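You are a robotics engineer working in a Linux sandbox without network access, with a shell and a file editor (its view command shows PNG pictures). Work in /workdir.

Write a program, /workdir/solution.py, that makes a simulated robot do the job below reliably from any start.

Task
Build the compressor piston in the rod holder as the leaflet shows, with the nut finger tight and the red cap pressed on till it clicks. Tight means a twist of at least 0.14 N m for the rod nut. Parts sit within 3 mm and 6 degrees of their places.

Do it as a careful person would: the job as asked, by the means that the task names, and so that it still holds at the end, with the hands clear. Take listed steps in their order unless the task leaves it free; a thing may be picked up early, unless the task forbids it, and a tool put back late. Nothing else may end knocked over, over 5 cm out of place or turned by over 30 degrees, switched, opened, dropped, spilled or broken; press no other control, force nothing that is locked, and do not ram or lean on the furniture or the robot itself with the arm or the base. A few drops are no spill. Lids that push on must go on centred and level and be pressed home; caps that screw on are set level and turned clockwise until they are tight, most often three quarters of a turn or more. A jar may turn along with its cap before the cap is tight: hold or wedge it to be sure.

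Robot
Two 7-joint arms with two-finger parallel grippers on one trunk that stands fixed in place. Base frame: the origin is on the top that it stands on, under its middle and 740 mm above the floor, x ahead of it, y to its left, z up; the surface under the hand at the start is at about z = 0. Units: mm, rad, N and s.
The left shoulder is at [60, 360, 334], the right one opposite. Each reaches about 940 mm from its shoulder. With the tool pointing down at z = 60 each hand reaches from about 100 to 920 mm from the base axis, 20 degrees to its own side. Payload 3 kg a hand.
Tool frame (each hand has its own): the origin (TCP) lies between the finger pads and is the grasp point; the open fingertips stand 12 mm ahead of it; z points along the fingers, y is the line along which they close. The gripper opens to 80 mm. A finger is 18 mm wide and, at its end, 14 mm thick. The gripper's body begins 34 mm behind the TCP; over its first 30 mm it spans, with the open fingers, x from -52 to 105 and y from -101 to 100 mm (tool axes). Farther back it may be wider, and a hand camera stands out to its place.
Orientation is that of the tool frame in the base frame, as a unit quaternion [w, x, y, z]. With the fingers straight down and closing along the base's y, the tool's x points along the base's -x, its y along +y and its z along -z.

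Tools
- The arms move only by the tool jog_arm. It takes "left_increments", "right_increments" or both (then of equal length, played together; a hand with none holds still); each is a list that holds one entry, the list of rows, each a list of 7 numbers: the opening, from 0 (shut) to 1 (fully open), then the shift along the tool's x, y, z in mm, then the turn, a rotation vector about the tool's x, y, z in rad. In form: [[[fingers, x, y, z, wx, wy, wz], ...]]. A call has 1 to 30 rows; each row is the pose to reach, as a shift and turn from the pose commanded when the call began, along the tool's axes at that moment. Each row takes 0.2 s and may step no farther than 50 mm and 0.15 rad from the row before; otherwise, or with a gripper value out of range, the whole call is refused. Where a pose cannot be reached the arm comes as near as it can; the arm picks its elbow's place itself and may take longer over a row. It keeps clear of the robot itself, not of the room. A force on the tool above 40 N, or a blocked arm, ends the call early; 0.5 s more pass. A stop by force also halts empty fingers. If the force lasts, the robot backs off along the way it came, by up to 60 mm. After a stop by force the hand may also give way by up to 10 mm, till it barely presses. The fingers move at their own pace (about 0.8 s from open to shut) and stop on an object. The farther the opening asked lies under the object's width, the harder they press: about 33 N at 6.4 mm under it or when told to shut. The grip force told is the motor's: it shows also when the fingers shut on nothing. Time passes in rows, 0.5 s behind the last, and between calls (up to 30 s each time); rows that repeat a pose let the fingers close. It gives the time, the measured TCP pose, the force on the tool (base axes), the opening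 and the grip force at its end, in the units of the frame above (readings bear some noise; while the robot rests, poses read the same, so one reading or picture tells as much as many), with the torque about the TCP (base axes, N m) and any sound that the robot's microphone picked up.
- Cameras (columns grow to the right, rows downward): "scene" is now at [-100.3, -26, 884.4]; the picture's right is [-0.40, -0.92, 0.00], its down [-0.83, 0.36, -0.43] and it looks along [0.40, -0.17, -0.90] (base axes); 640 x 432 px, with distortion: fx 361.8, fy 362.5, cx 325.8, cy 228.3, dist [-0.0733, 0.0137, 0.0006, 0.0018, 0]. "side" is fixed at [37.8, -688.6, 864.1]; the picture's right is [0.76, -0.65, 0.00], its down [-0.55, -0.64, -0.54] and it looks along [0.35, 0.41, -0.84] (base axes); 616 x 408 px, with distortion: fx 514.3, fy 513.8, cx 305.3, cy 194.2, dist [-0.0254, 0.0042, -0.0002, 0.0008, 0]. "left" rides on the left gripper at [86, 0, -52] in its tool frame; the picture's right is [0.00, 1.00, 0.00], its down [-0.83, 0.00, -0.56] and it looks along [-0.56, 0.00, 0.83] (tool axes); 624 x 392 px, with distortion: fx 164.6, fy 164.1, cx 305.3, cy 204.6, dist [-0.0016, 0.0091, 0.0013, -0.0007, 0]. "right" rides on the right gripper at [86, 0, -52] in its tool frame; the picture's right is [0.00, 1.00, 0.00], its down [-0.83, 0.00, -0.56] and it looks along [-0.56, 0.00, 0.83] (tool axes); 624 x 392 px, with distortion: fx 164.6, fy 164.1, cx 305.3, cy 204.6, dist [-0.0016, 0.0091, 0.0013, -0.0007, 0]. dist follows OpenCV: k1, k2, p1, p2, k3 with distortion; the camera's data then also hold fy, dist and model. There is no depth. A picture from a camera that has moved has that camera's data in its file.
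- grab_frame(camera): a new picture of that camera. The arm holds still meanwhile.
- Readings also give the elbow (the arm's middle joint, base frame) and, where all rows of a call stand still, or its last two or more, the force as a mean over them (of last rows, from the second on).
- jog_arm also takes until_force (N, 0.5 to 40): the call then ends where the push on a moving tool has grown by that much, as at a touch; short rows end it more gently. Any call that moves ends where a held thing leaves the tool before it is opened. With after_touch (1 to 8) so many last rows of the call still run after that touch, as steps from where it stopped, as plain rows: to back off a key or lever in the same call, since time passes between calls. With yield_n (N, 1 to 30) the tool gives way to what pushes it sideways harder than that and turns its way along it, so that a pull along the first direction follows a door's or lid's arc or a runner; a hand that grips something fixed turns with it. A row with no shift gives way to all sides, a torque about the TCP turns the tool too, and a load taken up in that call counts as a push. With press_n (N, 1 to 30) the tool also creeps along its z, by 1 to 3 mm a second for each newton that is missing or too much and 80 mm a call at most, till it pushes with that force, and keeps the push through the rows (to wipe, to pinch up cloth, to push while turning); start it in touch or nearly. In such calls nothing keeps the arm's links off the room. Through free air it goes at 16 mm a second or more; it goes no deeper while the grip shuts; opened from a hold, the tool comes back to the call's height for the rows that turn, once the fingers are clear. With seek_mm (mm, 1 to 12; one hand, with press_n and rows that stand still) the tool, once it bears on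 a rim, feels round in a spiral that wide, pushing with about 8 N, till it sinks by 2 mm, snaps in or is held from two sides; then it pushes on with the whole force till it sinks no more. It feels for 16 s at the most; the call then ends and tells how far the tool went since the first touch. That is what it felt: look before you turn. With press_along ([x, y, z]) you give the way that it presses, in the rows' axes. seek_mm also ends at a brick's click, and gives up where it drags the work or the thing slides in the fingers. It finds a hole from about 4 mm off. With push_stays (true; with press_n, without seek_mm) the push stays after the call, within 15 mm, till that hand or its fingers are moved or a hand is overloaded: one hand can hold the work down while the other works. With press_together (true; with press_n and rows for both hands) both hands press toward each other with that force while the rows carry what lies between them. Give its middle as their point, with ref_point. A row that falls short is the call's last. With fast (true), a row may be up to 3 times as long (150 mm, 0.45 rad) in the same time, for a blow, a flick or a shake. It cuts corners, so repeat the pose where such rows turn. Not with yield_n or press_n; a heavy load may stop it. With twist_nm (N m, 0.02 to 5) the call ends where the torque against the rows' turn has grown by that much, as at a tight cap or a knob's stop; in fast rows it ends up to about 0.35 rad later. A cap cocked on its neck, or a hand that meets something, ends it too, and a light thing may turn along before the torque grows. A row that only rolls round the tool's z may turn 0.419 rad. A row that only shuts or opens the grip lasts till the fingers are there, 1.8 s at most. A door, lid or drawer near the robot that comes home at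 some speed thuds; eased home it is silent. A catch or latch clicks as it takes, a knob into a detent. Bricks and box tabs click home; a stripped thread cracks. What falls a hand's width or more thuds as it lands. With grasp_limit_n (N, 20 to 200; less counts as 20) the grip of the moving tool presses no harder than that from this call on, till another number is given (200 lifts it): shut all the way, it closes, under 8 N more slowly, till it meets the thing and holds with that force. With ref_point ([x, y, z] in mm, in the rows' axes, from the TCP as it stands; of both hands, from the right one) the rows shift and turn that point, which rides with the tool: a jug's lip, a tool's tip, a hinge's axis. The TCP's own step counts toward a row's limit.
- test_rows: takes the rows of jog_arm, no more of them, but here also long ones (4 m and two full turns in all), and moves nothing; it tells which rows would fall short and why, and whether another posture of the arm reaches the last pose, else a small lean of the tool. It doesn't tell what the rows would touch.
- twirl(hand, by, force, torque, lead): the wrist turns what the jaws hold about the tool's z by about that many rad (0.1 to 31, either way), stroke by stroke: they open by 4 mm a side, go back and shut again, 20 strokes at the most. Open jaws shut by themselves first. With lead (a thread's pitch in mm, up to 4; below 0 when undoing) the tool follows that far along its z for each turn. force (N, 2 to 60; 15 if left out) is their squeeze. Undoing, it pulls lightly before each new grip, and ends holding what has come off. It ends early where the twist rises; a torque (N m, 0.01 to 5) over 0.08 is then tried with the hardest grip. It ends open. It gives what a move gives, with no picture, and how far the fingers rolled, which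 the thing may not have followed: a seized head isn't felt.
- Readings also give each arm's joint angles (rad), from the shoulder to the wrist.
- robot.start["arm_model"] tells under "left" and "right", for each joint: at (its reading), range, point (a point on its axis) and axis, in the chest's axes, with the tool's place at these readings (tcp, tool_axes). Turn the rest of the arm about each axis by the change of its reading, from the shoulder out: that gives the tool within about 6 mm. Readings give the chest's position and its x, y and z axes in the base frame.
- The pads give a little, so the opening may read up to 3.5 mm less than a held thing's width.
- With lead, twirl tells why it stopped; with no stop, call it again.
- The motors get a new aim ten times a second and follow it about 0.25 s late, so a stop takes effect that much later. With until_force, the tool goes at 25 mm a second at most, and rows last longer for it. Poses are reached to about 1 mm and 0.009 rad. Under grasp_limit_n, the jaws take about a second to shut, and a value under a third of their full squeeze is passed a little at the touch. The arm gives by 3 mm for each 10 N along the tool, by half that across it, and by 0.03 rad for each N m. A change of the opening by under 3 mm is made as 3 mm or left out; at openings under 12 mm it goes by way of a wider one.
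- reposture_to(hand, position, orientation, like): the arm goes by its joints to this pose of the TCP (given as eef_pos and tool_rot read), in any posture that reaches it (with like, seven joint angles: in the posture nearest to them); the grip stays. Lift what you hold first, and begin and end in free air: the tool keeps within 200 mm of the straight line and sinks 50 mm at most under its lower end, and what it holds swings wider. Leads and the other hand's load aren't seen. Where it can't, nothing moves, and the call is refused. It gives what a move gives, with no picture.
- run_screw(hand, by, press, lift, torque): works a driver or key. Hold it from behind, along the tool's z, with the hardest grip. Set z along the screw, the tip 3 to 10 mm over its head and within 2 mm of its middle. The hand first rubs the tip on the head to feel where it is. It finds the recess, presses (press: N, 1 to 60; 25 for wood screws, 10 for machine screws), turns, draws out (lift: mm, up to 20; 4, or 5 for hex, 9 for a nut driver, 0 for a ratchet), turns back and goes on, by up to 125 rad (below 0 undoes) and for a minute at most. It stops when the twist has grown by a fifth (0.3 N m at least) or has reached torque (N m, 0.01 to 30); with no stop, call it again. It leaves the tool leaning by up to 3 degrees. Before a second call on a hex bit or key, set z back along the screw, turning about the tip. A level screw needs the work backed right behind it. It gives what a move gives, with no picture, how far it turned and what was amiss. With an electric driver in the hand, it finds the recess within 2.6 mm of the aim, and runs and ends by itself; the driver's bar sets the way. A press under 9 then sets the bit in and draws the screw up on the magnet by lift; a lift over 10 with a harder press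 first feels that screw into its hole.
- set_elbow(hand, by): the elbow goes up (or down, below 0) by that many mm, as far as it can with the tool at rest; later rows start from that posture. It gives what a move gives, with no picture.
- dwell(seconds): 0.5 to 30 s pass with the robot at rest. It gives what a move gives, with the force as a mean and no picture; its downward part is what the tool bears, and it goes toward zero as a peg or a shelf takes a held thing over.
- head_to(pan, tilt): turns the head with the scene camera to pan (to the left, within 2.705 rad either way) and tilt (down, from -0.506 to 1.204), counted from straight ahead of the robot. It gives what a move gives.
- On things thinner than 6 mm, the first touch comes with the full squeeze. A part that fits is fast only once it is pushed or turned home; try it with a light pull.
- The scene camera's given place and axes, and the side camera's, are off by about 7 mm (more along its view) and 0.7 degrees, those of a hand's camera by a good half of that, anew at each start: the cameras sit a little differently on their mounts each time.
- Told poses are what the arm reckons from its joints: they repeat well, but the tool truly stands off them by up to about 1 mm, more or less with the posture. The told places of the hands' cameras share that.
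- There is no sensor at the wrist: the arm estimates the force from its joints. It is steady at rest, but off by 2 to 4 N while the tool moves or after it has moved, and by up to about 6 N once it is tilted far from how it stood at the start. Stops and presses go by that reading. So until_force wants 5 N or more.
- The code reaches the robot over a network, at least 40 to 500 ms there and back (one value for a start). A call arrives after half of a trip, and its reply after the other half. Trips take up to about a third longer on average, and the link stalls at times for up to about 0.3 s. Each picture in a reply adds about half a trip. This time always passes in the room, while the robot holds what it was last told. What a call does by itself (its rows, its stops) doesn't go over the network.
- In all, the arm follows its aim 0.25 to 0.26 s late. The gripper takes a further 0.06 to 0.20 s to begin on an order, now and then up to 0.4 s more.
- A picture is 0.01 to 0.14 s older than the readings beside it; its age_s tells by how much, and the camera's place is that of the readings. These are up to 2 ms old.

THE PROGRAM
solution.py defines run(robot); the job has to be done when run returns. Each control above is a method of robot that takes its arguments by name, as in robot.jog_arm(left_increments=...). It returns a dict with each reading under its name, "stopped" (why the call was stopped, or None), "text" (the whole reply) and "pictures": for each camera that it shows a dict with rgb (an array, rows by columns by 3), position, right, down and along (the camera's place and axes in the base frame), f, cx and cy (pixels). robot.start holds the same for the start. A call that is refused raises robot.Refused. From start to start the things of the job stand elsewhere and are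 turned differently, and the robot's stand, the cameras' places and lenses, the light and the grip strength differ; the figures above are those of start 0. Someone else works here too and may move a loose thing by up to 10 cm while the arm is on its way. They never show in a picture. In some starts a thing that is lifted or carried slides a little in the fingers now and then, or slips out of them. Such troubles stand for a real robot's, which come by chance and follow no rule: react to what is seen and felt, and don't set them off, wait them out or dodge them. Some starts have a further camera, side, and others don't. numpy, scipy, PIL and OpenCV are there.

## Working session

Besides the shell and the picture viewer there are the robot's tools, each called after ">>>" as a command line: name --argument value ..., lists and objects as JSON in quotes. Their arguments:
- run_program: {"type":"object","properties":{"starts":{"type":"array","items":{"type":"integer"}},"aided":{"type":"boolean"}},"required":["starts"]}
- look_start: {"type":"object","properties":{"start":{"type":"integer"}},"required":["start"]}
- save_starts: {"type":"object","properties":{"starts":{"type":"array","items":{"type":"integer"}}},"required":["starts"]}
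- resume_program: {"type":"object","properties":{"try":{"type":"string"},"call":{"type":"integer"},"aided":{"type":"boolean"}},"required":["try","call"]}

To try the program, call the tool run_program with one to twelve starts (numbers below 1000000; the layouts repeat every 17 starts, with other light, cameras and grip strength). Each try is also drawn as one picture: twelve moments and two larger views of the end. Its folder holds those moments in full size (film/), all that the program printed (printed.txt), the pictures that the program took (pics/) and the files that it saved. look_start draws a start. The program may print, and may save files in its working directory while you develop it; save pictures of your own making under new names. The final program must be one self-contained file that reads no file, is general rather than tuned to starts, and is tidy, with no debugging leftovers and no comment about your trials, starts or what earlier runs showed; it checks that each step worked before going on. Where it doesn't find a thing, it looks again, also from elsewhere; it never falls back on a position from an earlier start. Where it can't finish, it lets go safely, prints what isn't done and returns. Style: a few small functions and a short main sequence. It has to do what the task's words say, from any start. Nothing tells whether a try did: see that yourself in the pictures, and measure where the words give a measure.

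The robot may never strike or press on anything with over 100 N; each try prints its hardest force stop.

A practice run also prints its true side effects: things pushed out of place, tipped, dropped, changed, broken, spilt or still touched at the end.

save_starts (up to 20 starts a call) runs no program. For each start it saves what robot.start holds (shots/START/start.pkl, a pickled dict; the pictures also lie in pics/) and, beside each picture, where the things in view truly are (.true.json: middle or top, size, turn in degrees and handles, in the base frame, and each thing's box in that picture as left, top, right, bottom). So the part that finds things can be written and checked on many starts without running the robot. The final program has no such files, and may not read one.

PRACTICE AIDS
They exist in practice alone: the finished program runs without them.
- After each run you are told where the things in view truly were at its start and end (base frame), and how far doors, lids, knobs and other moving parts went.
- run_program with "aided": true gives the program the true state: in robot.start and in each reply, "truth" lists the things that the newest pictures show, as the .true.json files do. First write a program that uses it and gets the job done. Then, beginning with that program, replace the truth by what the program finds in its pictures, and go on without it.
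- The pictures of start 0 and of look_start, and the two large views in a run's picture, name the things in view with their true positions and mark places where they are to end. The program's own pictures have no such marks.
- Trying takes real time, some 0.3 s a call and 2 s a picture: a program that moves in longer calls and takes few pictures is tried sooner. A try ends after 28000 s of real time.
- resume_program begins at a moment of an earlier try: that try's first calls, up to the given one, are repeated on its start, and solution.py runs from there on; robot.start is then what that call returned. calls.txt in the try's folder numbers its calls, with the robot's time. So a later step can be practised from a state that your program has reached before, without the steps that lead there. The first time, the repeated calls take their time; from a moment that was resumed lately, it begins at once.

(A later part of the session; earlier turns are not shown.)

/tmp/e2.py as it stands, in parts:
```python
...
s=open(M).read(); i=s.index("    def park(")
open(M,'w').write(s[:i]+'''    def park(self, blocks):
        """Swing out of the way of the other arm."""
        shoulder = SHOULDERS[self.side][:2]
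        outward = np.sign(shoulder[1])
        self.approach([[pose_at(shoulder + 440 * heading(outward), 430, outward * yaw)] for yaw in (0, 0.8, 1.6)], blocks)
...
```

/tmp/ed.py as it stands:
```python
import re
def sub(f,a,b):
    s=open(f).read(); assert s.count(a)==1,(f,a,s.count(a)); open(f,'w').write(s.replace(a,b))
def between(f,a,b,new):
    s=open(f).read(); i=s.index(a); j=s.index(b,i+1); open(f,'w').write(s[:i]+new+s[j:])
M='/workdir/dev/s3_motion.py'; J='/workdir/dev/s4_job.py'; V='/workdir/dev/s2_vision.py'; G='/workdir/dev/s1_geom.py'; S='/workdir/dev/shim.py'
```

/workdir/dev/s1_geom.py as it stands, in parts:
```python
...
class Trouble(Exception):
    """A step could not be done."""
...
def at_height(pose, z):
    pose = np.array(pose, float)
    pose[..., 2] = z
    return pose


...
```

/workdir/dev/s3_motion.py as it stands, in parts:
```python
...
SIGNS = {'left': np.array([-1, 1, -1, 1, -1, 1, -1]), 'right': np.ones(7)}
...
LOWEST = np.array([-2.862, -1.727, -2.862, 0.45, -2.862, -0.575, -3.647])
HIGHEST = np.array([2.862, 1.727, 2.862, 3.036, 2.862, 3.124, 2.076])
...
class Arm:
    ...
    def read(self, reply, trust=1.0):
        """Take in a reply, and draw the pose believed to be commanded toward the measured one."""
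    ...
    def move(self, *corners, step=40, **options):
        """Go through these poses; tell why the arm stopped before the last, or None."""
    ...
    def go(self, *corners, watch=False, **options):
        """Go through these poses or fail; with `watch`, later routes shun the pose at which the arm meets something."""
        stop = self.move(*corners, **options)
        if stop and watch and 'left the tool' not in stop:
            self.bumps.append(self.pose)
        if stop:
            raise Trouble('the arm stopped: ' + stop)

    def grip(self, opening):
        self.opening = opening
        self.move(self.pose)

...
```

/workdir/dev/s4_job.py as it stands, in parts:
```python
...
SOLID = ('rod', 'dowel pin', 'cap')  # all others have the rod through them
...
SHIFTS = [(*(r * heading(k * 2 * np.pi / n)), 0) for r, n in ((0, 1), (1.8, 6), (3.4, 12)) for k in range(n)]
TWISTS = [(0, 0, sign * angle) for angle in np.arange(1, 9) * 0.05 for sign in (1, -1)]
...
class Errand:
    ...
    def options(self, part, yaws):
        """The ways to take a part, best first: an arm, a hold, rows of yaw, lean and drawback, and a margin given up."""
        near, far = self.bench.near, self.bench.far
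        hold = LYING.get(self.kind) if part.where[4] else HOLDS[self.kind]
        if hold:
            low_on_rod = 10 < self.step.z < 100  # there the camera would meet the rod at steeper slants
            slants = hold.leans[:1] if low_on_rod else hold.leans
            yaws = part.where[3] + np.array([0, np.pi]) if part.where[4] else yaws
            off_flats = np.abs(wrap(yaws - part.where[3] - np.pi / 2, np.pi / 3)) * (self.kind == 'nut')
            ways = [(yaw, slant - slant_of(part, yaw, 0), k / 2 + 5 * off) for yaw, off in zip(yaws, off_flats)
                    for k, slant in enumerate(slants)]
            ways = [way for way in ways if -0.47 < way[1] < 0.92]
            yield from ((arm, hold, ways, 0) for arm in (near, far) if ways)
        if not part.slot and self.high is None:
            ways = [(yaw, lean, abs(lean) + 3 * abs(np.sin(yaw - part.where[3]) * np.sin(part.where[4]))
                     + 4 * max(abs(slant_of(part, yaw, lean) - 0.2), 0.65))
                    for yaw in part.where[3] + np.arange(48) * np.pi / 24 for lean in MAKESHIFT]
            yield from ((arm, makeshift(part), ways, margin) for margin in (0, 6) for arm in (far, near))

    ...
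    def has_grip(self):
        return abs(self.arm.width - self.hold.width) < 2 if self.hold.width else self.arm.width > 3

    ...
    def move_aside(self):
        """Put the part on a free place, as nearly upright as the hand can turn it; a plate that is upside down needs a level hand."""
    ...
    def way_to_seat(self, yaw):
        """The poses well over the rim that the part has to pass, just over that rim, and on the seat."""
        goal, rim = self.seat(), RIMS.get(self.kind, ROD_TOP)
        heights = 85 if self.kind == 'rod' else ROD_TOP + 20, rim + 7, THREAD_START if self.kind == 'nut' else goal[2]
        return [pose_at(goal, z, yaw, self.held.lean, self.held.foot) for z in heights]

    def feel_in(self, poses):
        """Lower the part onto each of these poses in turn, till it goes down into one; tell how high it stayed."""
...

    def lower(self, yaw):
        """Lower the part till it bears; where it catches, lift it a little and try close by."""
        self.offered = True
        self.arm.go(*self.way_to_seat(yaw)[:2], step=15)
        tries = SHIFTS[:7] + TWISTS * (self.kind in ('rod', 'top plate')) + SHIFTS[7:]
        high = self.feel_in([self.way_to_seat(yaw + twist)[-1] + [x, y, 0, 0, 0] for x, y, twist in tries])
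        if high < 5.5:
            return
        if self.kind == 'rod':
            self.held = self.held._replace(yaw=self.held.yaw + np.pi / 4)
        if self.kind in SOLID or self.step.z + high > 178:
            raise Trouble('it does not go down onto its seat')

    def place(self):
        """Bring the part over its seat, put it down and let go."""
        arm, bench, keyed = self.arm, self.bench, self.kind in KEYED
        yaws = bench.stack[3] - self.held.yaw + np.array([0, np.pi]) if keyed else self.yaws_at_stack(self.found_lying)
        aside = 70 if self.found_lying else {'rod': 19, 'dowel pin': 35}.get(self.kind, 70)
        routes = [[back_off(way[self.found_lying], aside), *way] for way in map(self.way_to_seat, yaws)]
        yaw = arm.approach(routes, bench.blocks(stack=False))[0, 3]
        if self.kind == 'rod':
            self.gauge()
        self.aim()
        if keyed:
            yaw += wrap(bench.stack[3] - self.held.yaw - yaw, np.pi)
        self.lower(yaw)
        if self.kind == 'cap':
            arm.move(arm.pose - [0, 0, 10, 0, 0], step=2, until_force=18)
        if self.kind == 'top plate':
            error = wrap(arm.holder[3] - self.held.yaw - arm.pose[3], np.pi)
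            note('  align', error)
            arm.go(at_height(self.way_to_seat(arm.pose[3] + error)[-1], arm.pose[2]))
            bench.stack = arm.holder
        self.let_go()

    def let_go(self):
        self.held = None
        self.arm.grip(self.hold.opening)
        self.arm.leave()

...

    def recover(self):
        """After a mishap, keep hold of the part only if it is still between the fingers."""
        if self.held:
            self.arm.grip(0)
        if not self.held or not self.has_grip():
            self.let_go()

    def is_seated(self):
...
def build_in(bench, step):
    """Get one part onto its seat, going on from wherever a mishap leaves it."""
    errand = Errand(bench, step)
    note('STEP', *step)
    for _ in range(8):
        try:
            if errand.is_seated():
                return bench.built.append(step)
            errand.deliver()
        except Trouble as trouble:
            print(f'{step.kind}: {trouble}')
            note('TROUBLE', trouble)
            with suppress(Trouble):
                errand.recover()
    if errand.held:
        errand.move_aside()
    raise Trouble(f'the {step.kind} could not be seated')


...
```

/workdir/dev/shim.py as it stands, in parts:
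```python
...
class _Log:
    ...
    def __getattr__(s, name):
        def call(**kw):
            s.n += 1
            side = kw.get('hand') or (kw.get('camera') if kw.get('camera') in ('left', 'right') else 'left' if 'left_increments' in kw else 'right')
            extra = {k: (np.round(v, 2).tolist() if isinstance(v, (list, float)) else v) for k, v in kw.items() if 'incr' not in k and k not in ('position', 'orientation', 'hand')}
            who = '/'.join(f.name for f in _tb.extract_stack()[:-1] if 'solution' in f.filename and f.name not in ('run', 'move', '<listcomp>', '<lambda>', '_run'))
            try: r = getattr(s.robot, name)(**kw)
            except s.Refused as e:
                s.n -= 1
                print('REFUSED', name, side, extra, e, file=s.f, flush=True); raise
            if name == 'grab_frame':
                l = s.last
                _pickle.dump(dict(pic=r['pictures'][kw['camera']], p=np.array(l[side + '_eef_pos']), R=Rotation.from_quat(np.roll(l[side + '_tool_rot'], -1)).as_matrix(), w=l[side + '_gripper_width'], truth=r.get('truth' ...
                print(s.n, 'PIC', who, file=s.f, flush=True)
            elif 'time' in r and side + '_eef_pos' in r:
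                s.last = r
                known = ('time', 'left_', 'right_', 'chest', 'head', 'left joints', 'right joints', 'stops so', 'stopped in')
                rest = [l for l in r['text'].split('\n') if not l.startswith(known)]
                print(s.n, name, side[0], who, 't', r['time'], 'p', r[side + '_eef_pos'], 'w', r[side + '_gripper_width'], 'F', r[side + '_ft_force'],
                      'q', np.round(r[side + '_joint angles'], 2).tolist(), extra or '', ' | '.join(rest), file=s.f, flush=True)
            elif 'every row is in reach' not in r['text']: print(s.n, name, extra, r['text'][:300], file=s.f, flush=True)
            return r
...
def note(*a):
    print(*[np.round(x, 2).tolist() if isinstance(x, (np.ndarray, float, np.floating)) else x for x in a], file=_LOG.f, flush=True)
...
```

```bash
cd /workdir; cat > /tmp/e1.py <<'EOF'
exec(open('/tmp/ed.py').read())
between(J, "    def lower(self, yaw):", "    def place(self):", '''    def spin_in(self, yaw):
        """Turn the rod under a light push till its flats find the pocket; tell how high it stayed."""
        arm = self.arm
        roomy = np.sign(2 * arm.joints[6] - LOWEST[6] - HIGHEST[6]) * SIGNS[arm.side][6]
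        for twist in roomy * np.arange(-0.15, np.pi, 0.15):
            seat = self.way_to_seat(yaw + twist)[-1]
            arm.move(*np.linspace(arm.pose, at_height(seat, arm.pose[2]), 6)[1:], press_n=6)
            arm.read(arm.reply)
            note('  spin', twist, arm.position - seat[:3])
            if arm.position[2] < seat[2] + 28:
                break
        return self.feel_in([seat])

    def lower(self, yaw):
        """Lower the part till it bears; where it catches, lift it a little and try close by."""
        self.offered = True
        self.arm.go(*self.way_to_seat(yaw)[:2], step=15)
        tries = SHIFTS[:7] + TWISTS * (self.kind == 'top plate') + SHIFTS[7:] * (self.kind != 'rod')
        high = self.feel_in([self.way_to_seat(yaw + twist)[-1] + [x, y, 0, 0, 0] for x, y, twist in tries])
        if high > 5.5 and self.kind == 'rod':
            high = self.spin_in(yaw)
        if high > 5.5 and (self.kind in SOLID or self.step.z + high > 178):
            raise Trouble('it does not go down onto its seat')

''')
sub(J, "            yield from ((arm, hold, ways, 0) for arm in (near, far) if ways)\n",
       "            yield from ((arm, hold, ways, 0) for arm in (near, far) if ways and (arm is near or self.kind != 'rod'))\n")
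sub(J, '''    def recover(self):
        """After a mishap, keep hold of the part only if it is still between the fingers."""
        if self.held:
            self.arm.grip(0)
        if not self.held or not self.has_grip():
            self.let_go()
''', '''    def recover(self, trouble):
        """After a mishap, keep hold of the part only if it is still between the fingers and can be brought on."""
        if self.held:
            self.arm.grip(0)
        if not self.held or not self.has_grip():
            self.let_go()
        elif isinstance(trouble, NoWay):
            self.move_aside()
''')
sub(J, "errand.recover()", "errand.recover(trouble)")
sub(S, "' | '.join(rest), file=s.f", "' | '.join(rest), '' if not r.get('stopped') or 'as much as was asked' in r['stopped'] else 'STOP ' + r['stopped'][:110], file=s.f")
EOF
python /tmp/e1.py; dev/mk inject
```

```text
1276 solution.py
```

>>> run_program --starts '[107,108,109,110]' --aided true

```text
start 107: the program ran to its end; ended at 664 s after 444 calls; force stops 0; side effects: none; picture: runs/035_start107/film.png
truly, at the start (base frame, mm): piston rod middle [518.0, 31.0, 103.0], turned -98.0 degrees; bottom plate middle [218.0, -186.0, 10.0], turned -116.0 degrees; rider band middle [234.0, -510.0, 6.0], turned -72.0 degrees; ring carrier middle [186.0, -47.0, 7.0], turned -87.0 degrees; scraper ring middle [335.0, -392.0, 4.0], turned -62.0 degrees; ring carrier middle [248.0, 27.0, 7.0], turned -96.0 degrees; sealing ring middle [215.0, -302.0, 4.0], turned -79.0 degrees; ring carrier middle [213.0, 122.0, 7.0], turned -97.0 degrees; sealing ring middle [213.0, -426.0, 4.0], turned -96.0 degrees; band carrier middle [324.0, 33.0, 9.0], turned -100.0 degrees; rider band middle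 [414.0, -497.0, 6.0], turned -123.0 degrees; dowel pin middle [512.0, -19.0, 21.0], turned -98.0 degrees; dowel pin middle [508.0, -48.0, 21.0], turned -98.0 degrees; top plate middle [407.0, 136.0, 5.0], turned -114.0 degrees; rod washer middle [504.0, -80.0, 20.0], turned -98.0 degrees; rod nut middle [388.0, -272.0, 6.0], turned -89.0 degrees
truly, at the end (base frame, mm): piston rod middle [464.0, -90.0, 21.0], turned 11.0 degrees; bottom plate middle [218.0, -186.0, 10.0], turned -116.0 degrees; rider band middle [234.0, -510.0, 6.0], turned -72.0 degrees; ring carrier middle [186.0, -47.0, 7.0], turned -87.0 degrees; scraper ring middle [335.0, -392.0, 4.0], turned -62.0 degrees; ring carrier middle [248.0, 27.0, 7.0], turned -96.0 degrees; sealing ring middle [215.0, -302.0, 4.0], turned -79.0 degrees; ring carrier middle [213.0, 122.0, 7.0], turned -97.0 degrees; sealing ring middle [213.0, -426.0, 4.0], turned -96.0 degrees; band carrier middle [324.0, 33.0, 9.0], turned -100.0 degrees; rider band middle [414.0, -497.0, 6.0], turned -123.0 degrees; dowel pin middle [508.0, -48.0, 21.0], turned -98.0 degrees; top plate middle [407.0, 136.0, 5.0], turned -114.0 degrees; rod washer middle [504.0, -80.0, 20.0], turned -98.0 degrees; rod nut middle [388.0, -272.0, 6.0], turned -89.0 degrees; thread cap middle [347.0, -278.0, 7.0], turned -126.0 degrees
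rod: TEST DROP at [453. -64. 255.]
rod: it is not between the fingers
rod: it is not between the fingers
rod: it is not between the fingers
rod: it is not between the fingers
rod: it is not between the fingers
rod: it is not between the fingers
rod: it is not between the fingers
Stopped: the rod could not be seated. Not built in: rod, bottom plate, rider band, ring carrier, scraper ring, ring carrier, sealing ring, ring carrier, sealing ring, band carrier, rider band, dowel pin, dowel pin, top plate, washer, nut, cap.
robot time 663.9 calls 444 cpu 135

start 108: the program ran to its end; ended at 274 s after 156 calls; force stops 0; side effects: none; picture: runs/035_start108/film.png
truly, at the start (base frame, mm): piston rod middle [450.0, 479.0, 103.0], turned -103.0 degrees; bottom plate middle [320.0, 329.0, 10.0], turned -75.0 degrees; rider band middle [160.0, -48.0, 6.0], turned -95.0 degrees; ring carrier middle [228.0, 220.0, 7.0], turned -105.0 degrees; scraper ring middle [343.0, 42.0, 4.0], turned -80.0 degrees; ring carrier middle [232.0, 378.0, 7.0], turned -83.0 degrees; sealing ring middle [234.0, 94.0, 4.0], turned -104.0 degrees; ring carrier middle [232.0, 568.0, 7.0], turned -123.0 degrees; sealing ring middle [260.0, 9.0, 4.0], turned -85.0 degrees; band carrier middle [314.0, 410.0, 9.0], turned -86.0 degrees; rider band middle [302.0, -78.0, 6.0], turned -64.0 degrees; dowel pin middle [438.0, 431.0, 21.0], turned -103.0 degrees; dowel pin middle [431.0, 402.0, 21.0], turned -103.0 degrees; top plate middle [326.0, 505.0, 5.0], turned -97.0 degrees; rod washer middle [424.0, 370.0, 20.0], turned -103.0 degrees; rod nut middle [387.0, 125.0, 6.0], turned -90.0 degrees
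truly, at the end (base frame, mm): piston rod middle [360.0, 220.0, 103.0], turned -90.0 degrees; bottom plate middle [320.0, 329.0, 10.0], turned -75.0 degrees; rider band middle [160.0, -48.0, 6.0], turned -95.0 degrees; ring carrier middle [228.0, 220.0, 7.0], turned -105.0 degrees; scraper ring middle [343.0, 42.0, 4.0], turned -80.0 degrees; ring carrier middle [232.0, 378.0, 7.0], turned -83.0 degrees; sealing ring middle [234.0, 94.0, 4.0], turned -104.0 degrees; ring carrier middle [232.0, 568.0, 7.0], turned -123.0 degrees; sealing ring middle [260.0, 9.0, 4.0], turned -85.0 degrees; band carrier middle [314.0, 410.0, 9.0], turned -86.0 degrees; rider band middle [302.0, -78.0, 6.0], turned -64.0 degrees; dowel pin middle [438.0, 431.0, 21.0], turned -103.0 degrees; dowel pin middle [431.0, 402.0, 21.0], turned -103.0 degrees; top plate middle [326.0, 505.0, 5.0], turned -97.0 degrees; rod washer middle [424.0, 370.0, 20.0], turned -103.0 degrees; rod nut middle [387.0, 125.0, 6.0], turned -90.0 degrees
rod: TEST DROP at [450. 478. 255.]
Stopped: TEST END. Not built in: bottom plate, rider band, ring carrier, scraper ring, ring carrier, sealing ring, ring carrier, sealing ring, band carrier, rider band, dowel pin, dowel pin, top plate, washer, nut, cap.
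robot time 274.0 calls 156 cpu 24

start 109: the program ran to its end; ended at 286 s after 173 calls; force stops 0; side effects: none; picture: runs/035_start109/film.png
truly, at the start (base frame, mm): piston rod middle [490.0, 357.0, 103.0], turned -108.0 degrees; bottom plate middle [347.0, 352.0, 10.0], turned -89.0 degrees; rider band middle [200.0, -101.0, 6.0], turned -67.0 degrees; ring carrier middle [169.0, 271.0, 7.0], turned -53.0 degrees; scraper ring middle [366.0, 12.0, 4.0], turned -85.0 degrees; ring carrier middle [187.0, 366.0, 7.0], turned -128.0 degrees; sealing ring middle [183.0, 170.0, 4.0], turned -60.0 degrees; ring carrier middle [178.0, 483.0, 7.0], turned -108.0 degrees; sealing ring middle [271.0, 18.0, 4.0], turned -86.0 degrees; band carrier middle [415.0, 469.0, 9.0], turned -77.0 degrees; rider band middle [329.0, -85.0, 6.0], turned -96.0 degrees; dowel pin middle [474.0, 309.0, 21.0], turned -108.0 degrees; dowel pin middle [465.0, 281.0, 21.0], turned -108.0 degrees; top plate middle [343.0, 561.0, 5.0], turned -93.0 degrees; rod washer middle [455.0, 250.0, 20.0], turned -108.0 degrees; rod nut middle [268.0, 156.0, 6.0], turned -55.0 degrees
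truly, at the end (base frame, mm): piston rod middle [360.0, 220.0, 103.0], turned -90.0 degrees; bottom plate middle [347.0, 352.0, 10.0], turned -89.0 degrees; rider band middle [200.0, -101.0, 6.0], turned -67.0 degrees; ring carrier middle [169.0, 271.0, 7.0], turned -53.0 degrees; scraper ring middle [366.0, 12.0, 4.0], turned -85.0 degrees; ring carrier middle [187.0, 366.0, 7.0], turned -128.0 degrees; sealing ring middle [183.0, 170.0, 4.0], turned -60.0 degrees; ring carrier middle [178.0, 483.0, 7.0], turned -108.0 degrees; sealing ring middle [271.0, 18.0, 4.0], turned -86.0 degrees; band carrier middle [415.0, 469.0, 9.0], turned -77.0 degrees; rider band middle [329.0, -85.0, 6.0], turned -96.0 degrees; dowel pin middle [474.0, 309.0, 21.0], turned -108.0 degrees; dowel pin middle [465.0, 281.0, 21.0], turned -108.0 degrees; top plate middle [343.0, 561.0, 5.0], turned -93.0 degrees; rod washer middle [455.0, 250.0, 20.0], turned -108.0 degrees; rod nut middle [268.0, 156.0, 6.0], turned -55.0 degrees
rod: TEST DROP at [490. 357. 255.]
Stopped: TEST END. Not built in: bottom plate, rider band, ring carrier, scraper ring, ring carrier, sealing ring, ring carrier, sealing ring, band carrier, rider band, dowel pin, dowel pin, top plate, washer, nut, cap.
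robot time 286.3 calls 173 cpu 40

start 110: the program ran to its end; ended at 367 s after 196 calls; force stops 0; side effects: none; picture: runs/035_start110/film.png
truly, at the start (base frame, mm): piston rod middle [474.0, 389.0, 103.0], turned -96.0 degrees; bottom plate middle [257.0, 240.0, 10.0], turned -112.0 degrees; rider band middle [151.0, -23.0, 6.0], turned -105.0 degrees; ring carrier middle [178.0, 219.0, 7.0], turned -93.0 degrees; scraper ring middle [368.0, -7.0, 4.0], turned -109.0 degrees; ring carrier middle [222.0, 389.0, 7.0], turned -112.0 degrees; sealing ring middle [180.0, 107.0, 4.0], turned -98.0 degrees; sealing ring middle [260.0, 23.0, 4.0], turned -67.0 degrees; band carrier middle [319.0, 382.0, 9.0], turned -64.0 degrees; rider band middle [259.0, -103.0, 6.0], turned -67.0 degrees; dowel pin middle [470.0, 339.0, 21.0], turned -96.0 degrees; dowel pin middle [467.0, 309.0, 21.0], turned -96.0 degrees; top plate middle [390.0, 506.0, 5.0], turned -59.0 degrees; rod washer middle [464.0, 277.0, 20.0], turned -96.0 degrees; rod nut middle [260.0, 116.0, 6.0], turned -118.0 degrees; thread cap middle [326.0, 72.0, 7.0], turned -59.0 degrees
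truly, at the end (base frame, mm): piston rod middle [360.0, 220.0, 103.0], turned -91.0 degrees; bottom plate middle [257.0, 240.0, 10.0], turned -112.0 degrees; rider band middle [151.0, -23.0, 6.0], turned -105.0 degrees; ring carrier middle [178.0, 219.0, 7.0], turned -93.0 degrees; scraper ring middle [368.0, -7.0, 4.0], turned -109.0 degrees; ring carrier middle [222.0, 389.0, 7.0], turned -112.0 degrees; sealing ring middle [180.0, 107.0, 4.0], turned -98.0 degrees; ring carrier middle [125.0, 466.0, 7.0], turned -103.0 degrees; sealing ring middle [260.0, 23.0, 4.0], turned -67.0 degrees; band carrier middle [319.0, 382.0, 9.0], turned -64.0 degrees; rider band middle [259.0, -103.0, 6.0], turned -67.0 degrees; dowel pin middle [470.0, 339.0, 21.0], turned -96.0 degrees; dowel pin middle [467.0, 309.0, 21.0], turned -96.0 degrees; top plate middle [390.0, 506.0, 5.0], turned -59.0 degrees; rod washer middle [464.0, 277.0, 20.0], turned -96.0 degrees; rod nut middle [260.0, 116.0, 6.0], turned -118.0 degrees
rod: the arm stopped: stopped in row 6 (left hand): the held thing left the tool; the commanded pose is now the measured one
Stopped: TEST END. Not built in: bottom plate, rider band, ring carrier, scraper ring, ring carrier, sealing ring, ring carrier, sealing ring, band carrier, rider band, dowel pin, dowel pin, top plate, washer, nut, cap.
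robot time 366.7 calls 196 cpu 42
```

```bash
cd /workdir; dev/lg 035_start107 "TEST DROP" | head -40; grep -E "PIC.*inspect" runs/035_start107/log.txt | head -4; grep -E "pick/(grip|go)" runs/035_start107/log.txt | sed -n 5,10p | cut -c1-200; for r in 108 109 110; do dev/lg 035_start$r "TROUBLE" | grep -E "spin|lower|pat|TROU" | tr '\n' ';' | cut -c1-1200; echo; done
```

```text
TROUBLE TEST DROP at [453. -64. 255.]
  search rod [[486.0, -64.0], [326.0, 34.0], [186.0, -48.0], [517.13, 30.25]] 3
  inspect rod [486.0, -64.0] [486.48, -41.41, 40.86, 4.28, 1.83] 0.34 0.34
  inspect rod [326.0, 34.0] [334.84, -35.15, -43.7, 1.75, 0.77] 0.11 0.11
  inspect rod [186.0, -48.0] [236.72, -83.77, -46.68, 2.53, 0.66] 0.12 0.12
  spot rod [517.47, 30.09, 10.0, -1.71, 0.0] 0.31 0.37
  grasp right Hold(leans=(0,), point=(0, 0, 0), height=156, opening=44, width=11.5) [0.0, -0.0, -0.0]
  spot rod [517.08, 30.21, 10.0, -1.71, 0.0] 0.31 0.41
  width 0.0
TROUBLE it is not between the fingers
  search rod [[484.0, -74.0], [530.0, 26.0], [216.0, 116.0], [517.08, 30.21]] 3
  inspect rod [484.0, -74.0] [396.74, -234.16, -22.61, 1.13, 1.26] 0.36 0.36
  inspect rod [530.0, 26.0] [462.45, -79.67, 23.44, 0.65, 0.84] 0.23 0.23
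  inspect rod [216.0, 116.0] [224.68, 110.45, -50.95, 2.47, 0.61] 0.11 0.11
  spot rod [517.13, 30.28, 10.0, -1.71, 0.0] 0.33 0.09
  grasp right Hold(leans=(0,), point=(0, 0, 0), height=156, opening=44, width=11.5) [0.26, -0.0, -0.0]
  spot rod [517.12, 30.21, 10.0, -1.71, 0.0] 0.3 0.07
  width 0.0
TROUBLE it is not between the fingers
  search rod [[486.0, -64.0], [517.12, 30.21]] 1
  inspect rod [486.0, -64.0] [487.87, -37.32, 36.53, 4.28, 1.79] 0.34 0.34
  spot rod [516.53, 30.59, 10.0, -1.71, 0.0] 0.34 0.7
  grasp right Hold(leans=(0,), point=(0, 0, 0), height=156, opening=44, width=11.5) [1.83, -0.0, -0.0]
  spot rod [516.56, 30.49, 10.0, -1.71, 0.0] 0.36 0.1
  width 0.0
TROUBLE it is not between the fingers
  search rod [[488.0, -62.0], [324.0, 34.0], [184.0, -52.0], [516.56, 30.49]] 3
  inspect rod [324.0, 34.0] [224.32, 21.37, -43.61, 0.24, 0.76] 0.11 0.11
  inspect rod [184.0, -52.0] [244.52, -87.66, -43.34, 2.56, 0.81] 0.12 0.12
  inspect rod [488.0, -62.0] [487.06, -40.48, 40.78, 4.28, 1.82] 0.37 0.37
  spot rod [516.5, 30.48, 10.0, -1.71, 0.0] 0.35 0.06
  grasp right Hold(leans=(0,), point=(0, 0, 0), height=156, opening=44, width=11.5) [1.83, -0.0, -0.0]
  spot rod [516.64, 30.6, 10.0, -1.71, 0.0] 0.35 0.19
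  width 0.0
TROUBLE it is not between the fingers
  search rod [[486.0, -72.0], [530.0, 26.0], [216.0, 116.0], [516.64, 30.6]] 3
  inspect rod [530.0, 26.0] [513.43, 24.16, -49.27, 0.68, 0.62] 0.11 0.11
  inspect rod [216.0, 116.0] [216.12, 72.53, 147.1, 6.11, 2.48] 0.19 0.19
  inspect rod [486.0, -72.0] [397.38, -234.26, -12.48, 1.14, 1.34] 0.36 0.36
  spot rod [516.61, 30.43, 10.0, -1.71, 0.0] 0.34 0.17
91 PIC build_in/build_in/deliver/_dropping_pick/pick/claim/search/inspect/view/look
97 PIC build_in/build_in/deliver/_dropping_pick/pick/claim/search/inspect/view/look
101 PIC build_in/build_in/deliver/_dropping_pick/pick/claim/search/inspect/view/look
105 PIC build_in/build_in/deliver/_dropping_pick/pick/claim/search/inspect/view/look
130 jog_arm r build_in/build_in/deliver/_dropping_pick/pick/go t 204.0 p [516.9, 30.8, 208.1] w 44.1 F [-0.6, 1.1, 0.0] q [0.6, 0.3, 0.11, 2.0, -0.05, 0.84, 0.74]   
133 jog_arm r build_in/build_in/deliver/_dropping_pick/pick/go t 207.7 p [516.5, 30.3, 165.8] w 44.1 F [0.6, 0.9, 1.9] q [0.6, 0.37, 0.11, 2.02, -0.06, 0.74, 0.75]   
134 jog_arm r build_in/build_in/deliver/_dropping_pick/pick/grip t 209.1 p [517.4, 30.5, 165.7] w 0.0 F [0.3, -1.3, -0.3] q [0.6, 0.37, 0.11, 2.02, -0.06, 0.74, 0.74]   
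191 jog_arm r build_in/build_in/deliver/_dropping_pick/pick/go t 298.2 p [516.9, 30.4, 207.5] w 43.8 F [1.3, 0.1, 0.1] q [0.4, 0.32, 0.33, 2.0, -0.14, 0.84, 0.54]   
194 jog_arm r build_in/build_in/deliver/_dropping_pick/pick/go t 301.9 p [516.9, 29.9, 166.0] w 43.8 F [-0.5, 0.2, 0.7] q [0.41, 0.39, 0.31, 2.02, -0.17, 0.76, 0.56]   
195 jog_arm r build_in/build_in/deliver/_dropping_pick/pick/grip t 303.5 p [517.0, 30.9, 165.9] w 0.0 F [0.4, 0.3, 0.2] q [0.41, 0.39, 0.31, 2.02, -0.17, 0.76, 0.56]   
TROUBLE TEST DROP at [450. 478. 255.];  lower [0.0, 0.0, 0.0, 0.0, 0.0] [-0.05, 0.21, 32.5] F;  lower [1.8, 0.0, 0.0, 0.0, 0.0] [-0.15, -0.19, 33.6] F;  lower [0.9, 1.56, 0.0, 0.0, 0.0] [-0.25, 0.35, 32.5] F;  lower [-0.9, 1.56, 0.0, 0.0, 0.0] [0.05, -0.45, 33.1] F;  lower [-1.8, 0.0, 0.0, 0.0, 0.0] [0.85, 0.21, 32.4] F;  lower [-0.9, -1.56, 0.0, 0.0, 0.0] [0.25, 0.07, 32.6] F;  lower [0.9, -1.56, 0.0, 0.0, 0.0] [-0.75, -0.23, 32.6] F;  spin 0.15 [0.38, -0.38, 32.5];  spin -0.0 [0.45, 0.31, 32.5];  spin -0.15 [-0.27, -0.18, 32.3];  spin -0.3 [-0.09, -0.14, 32.2];  spin -0.45 [-0.7, 0.5, 31.9];  spin -0.6 [0.19, -0.03, 31.6];  spin -0.75 [0.4, -0.45, 30.9];  spin -0.9 [-0.38, 0.24, 28.3];  spin -1.05 [-0.45, -0.06, 24.3];  lower [0.0, 0.0, 0.0, 0.0, 0.0] [0.25, -0.06, -0.3] F;  pat 0.4 F;

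TROUBLE TEST DROP at [490. 357. 255.];  lower [0.0, 0.0, 0.0, 0.0, 0.0] [0.83, -0.06, 0.11] F;  pat 0.1 F;

TROUBLE the arm stopped: the held thing left the tool;  lower [0.0, 0.0, 0.0, 0.0, 0.0] [0.76, 0.09, 31.0] F;  lower [1.8, 0.0, 0.0, 0.0, 0.0] [-0.94, -0.31, 31.1] F;  lower [0.9, 1.56, 0.0, 0.0, 0.0] [0.56, -0.07, 31.4] F;  lower [-0.9, 1.56, 0.0, 0.0, 0.0] [-0.04, -0.07, 30.9] F;  lower [-1.8, 0.0, 0.0, 0.0, 0.0] [0.36, 0.39, 31.1] F;  lower [-0.9, -1.56, 0.0, 0.0, 0.0] [0.26, -0.16, 31.2] F;  lower [0.9, -1.56, 0.0, 0.0, 0.0] [-0.54, 0.14, 31.4] F;  spin 0.15 [-0.25, -0.51, 31.4];  spin -0.0 [0.56, 0.39, 30.8];  spin -0.15 [-0.34, 0.48, 25.5];  lower [0.0, 0.0, 0.0, 0.0, 0.0] [0.06, -0.02, 0.2] F;  pat 0.1 F;
```

```bash
cd /workdir; dev/py dev/shw.py 035_start107:91 035_start107:97 035_start107:101 035_start107:105; cat dev/shw.py; cat dev/t7.py | head -30
```

```text
"""shw.py RUN:n RUN:n ...: pictures side by side (upright)"""
from lib import *
import sys
from PIL import Image
ims=[]
for a in sys.argv[1:]:
    r,n=a.split(':'); d=glob.glob('/workdir/runs/'+r+'*')[0]
    ims.append(pickle.load(open(d+'/p%03d.pkl'%int(n),'rb'))['pic']['rgb'][::-1,::-1])
rows=[np.hstack(ims[k:k+2]+[np.zeros_like(ims[0])]*(2-len(ims[k:k+2]))) for k in range(0,len(ims),2)]
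Image.fromarray(np.vstack(rows)).save('/workdir/v/shw.png')
from lib import *
import sys
from PIL import Image
NAME={'rod washer':'washer','rod nut':'nut','thread cap':'cap','piston rod':'rod'}
ims=[]
for d in sorted(glob.glob('runs/029_*')):
    L,m=runlog(d); views={}
    for n,name,c in re.findall(r'^VIEW (\d+) (.*) (\[.*\])',L,re.M): views.setdefault((name,c),[]).append(int(n))
    for (name,c),ns in views.items():
        pics=[P(d+'/p%03d.pkl'%n,m) for n in ns]; c=np.array(eval(c)); kind=NAME.get(name,name)
        T=[t for t in pics[0].info['truth'] if t['name']==name and np.allclose(t['centre'],c,atol=3)]
        t=time.time(); f=locate_stray(pics,kind,c[:2]+[3,-4])
        print(d[-7:],kind,len(pics),c,[(t['yaw'],t['tilt']) for t in T],'->',placed(np.array([0,0,height_of(kind)/2]),f.where)-c,np.degrees(f.where[3:]),'%.2f %.1f'%f[1:],'%.1fs'%(time.time()-t))
```

View /workdir/v/shw.png

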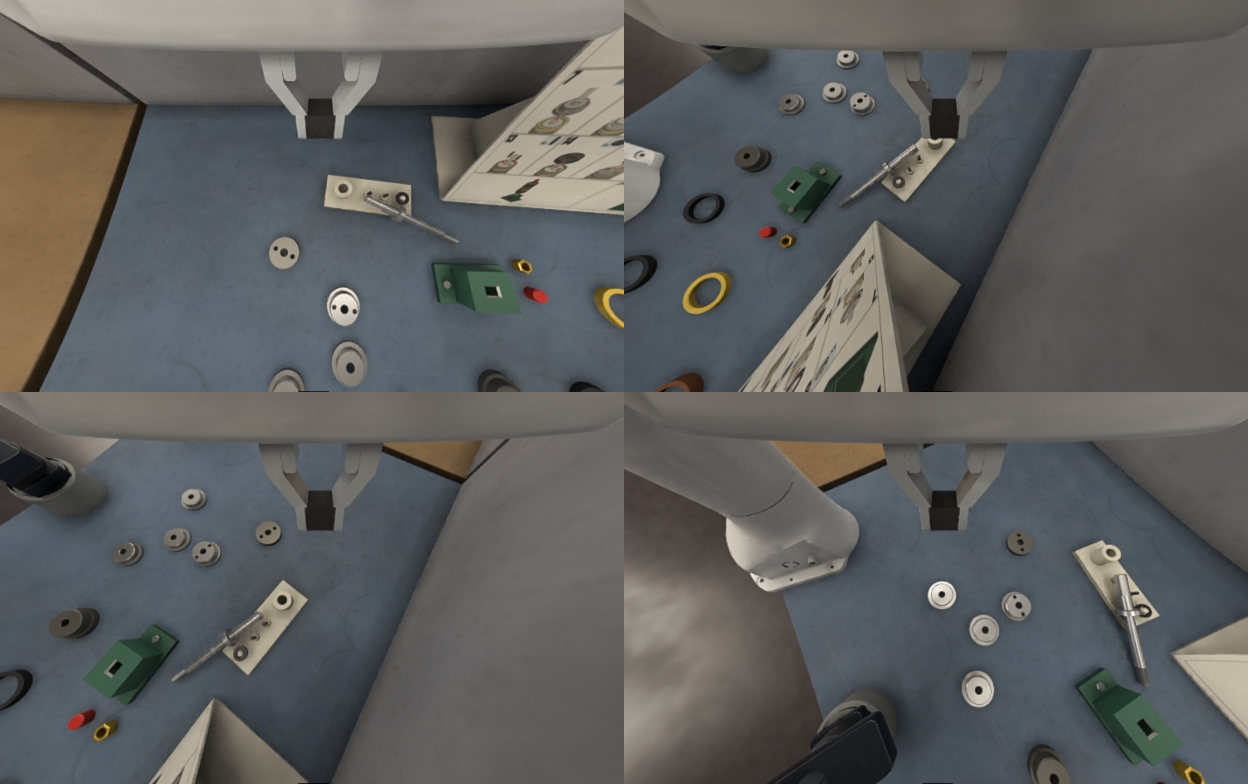

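```bash
cd /workdir; cat dev/lib.py dev/py
```

```text
import pickle, glob, time
for _f in ('s1_geom','s2_vision','s3_motion'): exec(compile(open(f'/workdir/dev/{_f}.py').read(),_f,'exec'))
from cam import save
from lp import hcat, vcat
np.set_printoptions(precision=2,suppress=True,linewidth=200)
def P(path, mount=None):
    d=pickle.load(open(path,'rb')); p=Picture(d['pic'], np.zeros(6) if mount is None else mount); p.info=d; c,r=int(p.data['cx']),int(p.data['cy']); p.clear[r+42:,c-100:c+100]=0; return p
def overlay(p, items, k=4, pad=12, box=None):
    """items: (shape, where)"""
    px=[p.project(placed(p.edges_of(sh,w),w)) for sh,w in items]; a=np.concatenate(px).ravel()
    x0,x1,y0,y1=box or (max(0,int(a.real.min())-pad),min(624,int(a.real.max())+pad),max(0,int(a.imag.min())-pad),min(392,int(a.imag.max())+pad))
    im=cv2.resize(p.data['rgb'][y0:y1,x0:x1],None,fx=k,fy=k,interpolation=cv2.INTER_CUBIC)
    for (sh,w),e in zip(items,px):
        st=p.match(placed(p.edges_of(sh,w),w),0)[3]
        for z,s in zip(e.mean(1),st):
            if abs(z)<2000: cv2.circle(im,(int(((z.real-x0+.5)*k-.5)*8),int(((z.imag-y0+.5)*k-.5)*8)),9,(0,255,0) if s>0.4 else (255,0,0),-1,cv2.LINE_AA,3)
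    return im[::-1,::-1].copy()
import re
def runlog(d):
    L=open(d+'/log.txt').read(); m=np.array(eval(re.search(r'^mount (\[.*\])',L,re.M).group(1)))/[1,1,1,1e3,1e3,1e3] if '\nmount' in L else np.array(eval(re.search(r'^holder .* (\[.*\])',L,re.M).group(1)))
    return L,m
def tool_pose(p):
    R=p.info['R']; yaw=np.arctan2(-R[0,1],R[1,1]); return np.r_[p.info['p'],yaw,np.arctan2(-R[:2,2]@heading(yaw),-R[2,2])]
#!/bin/bash
PYTHONPATH=$PYTHONPATH:/workdir/dev exec python "$@"
```

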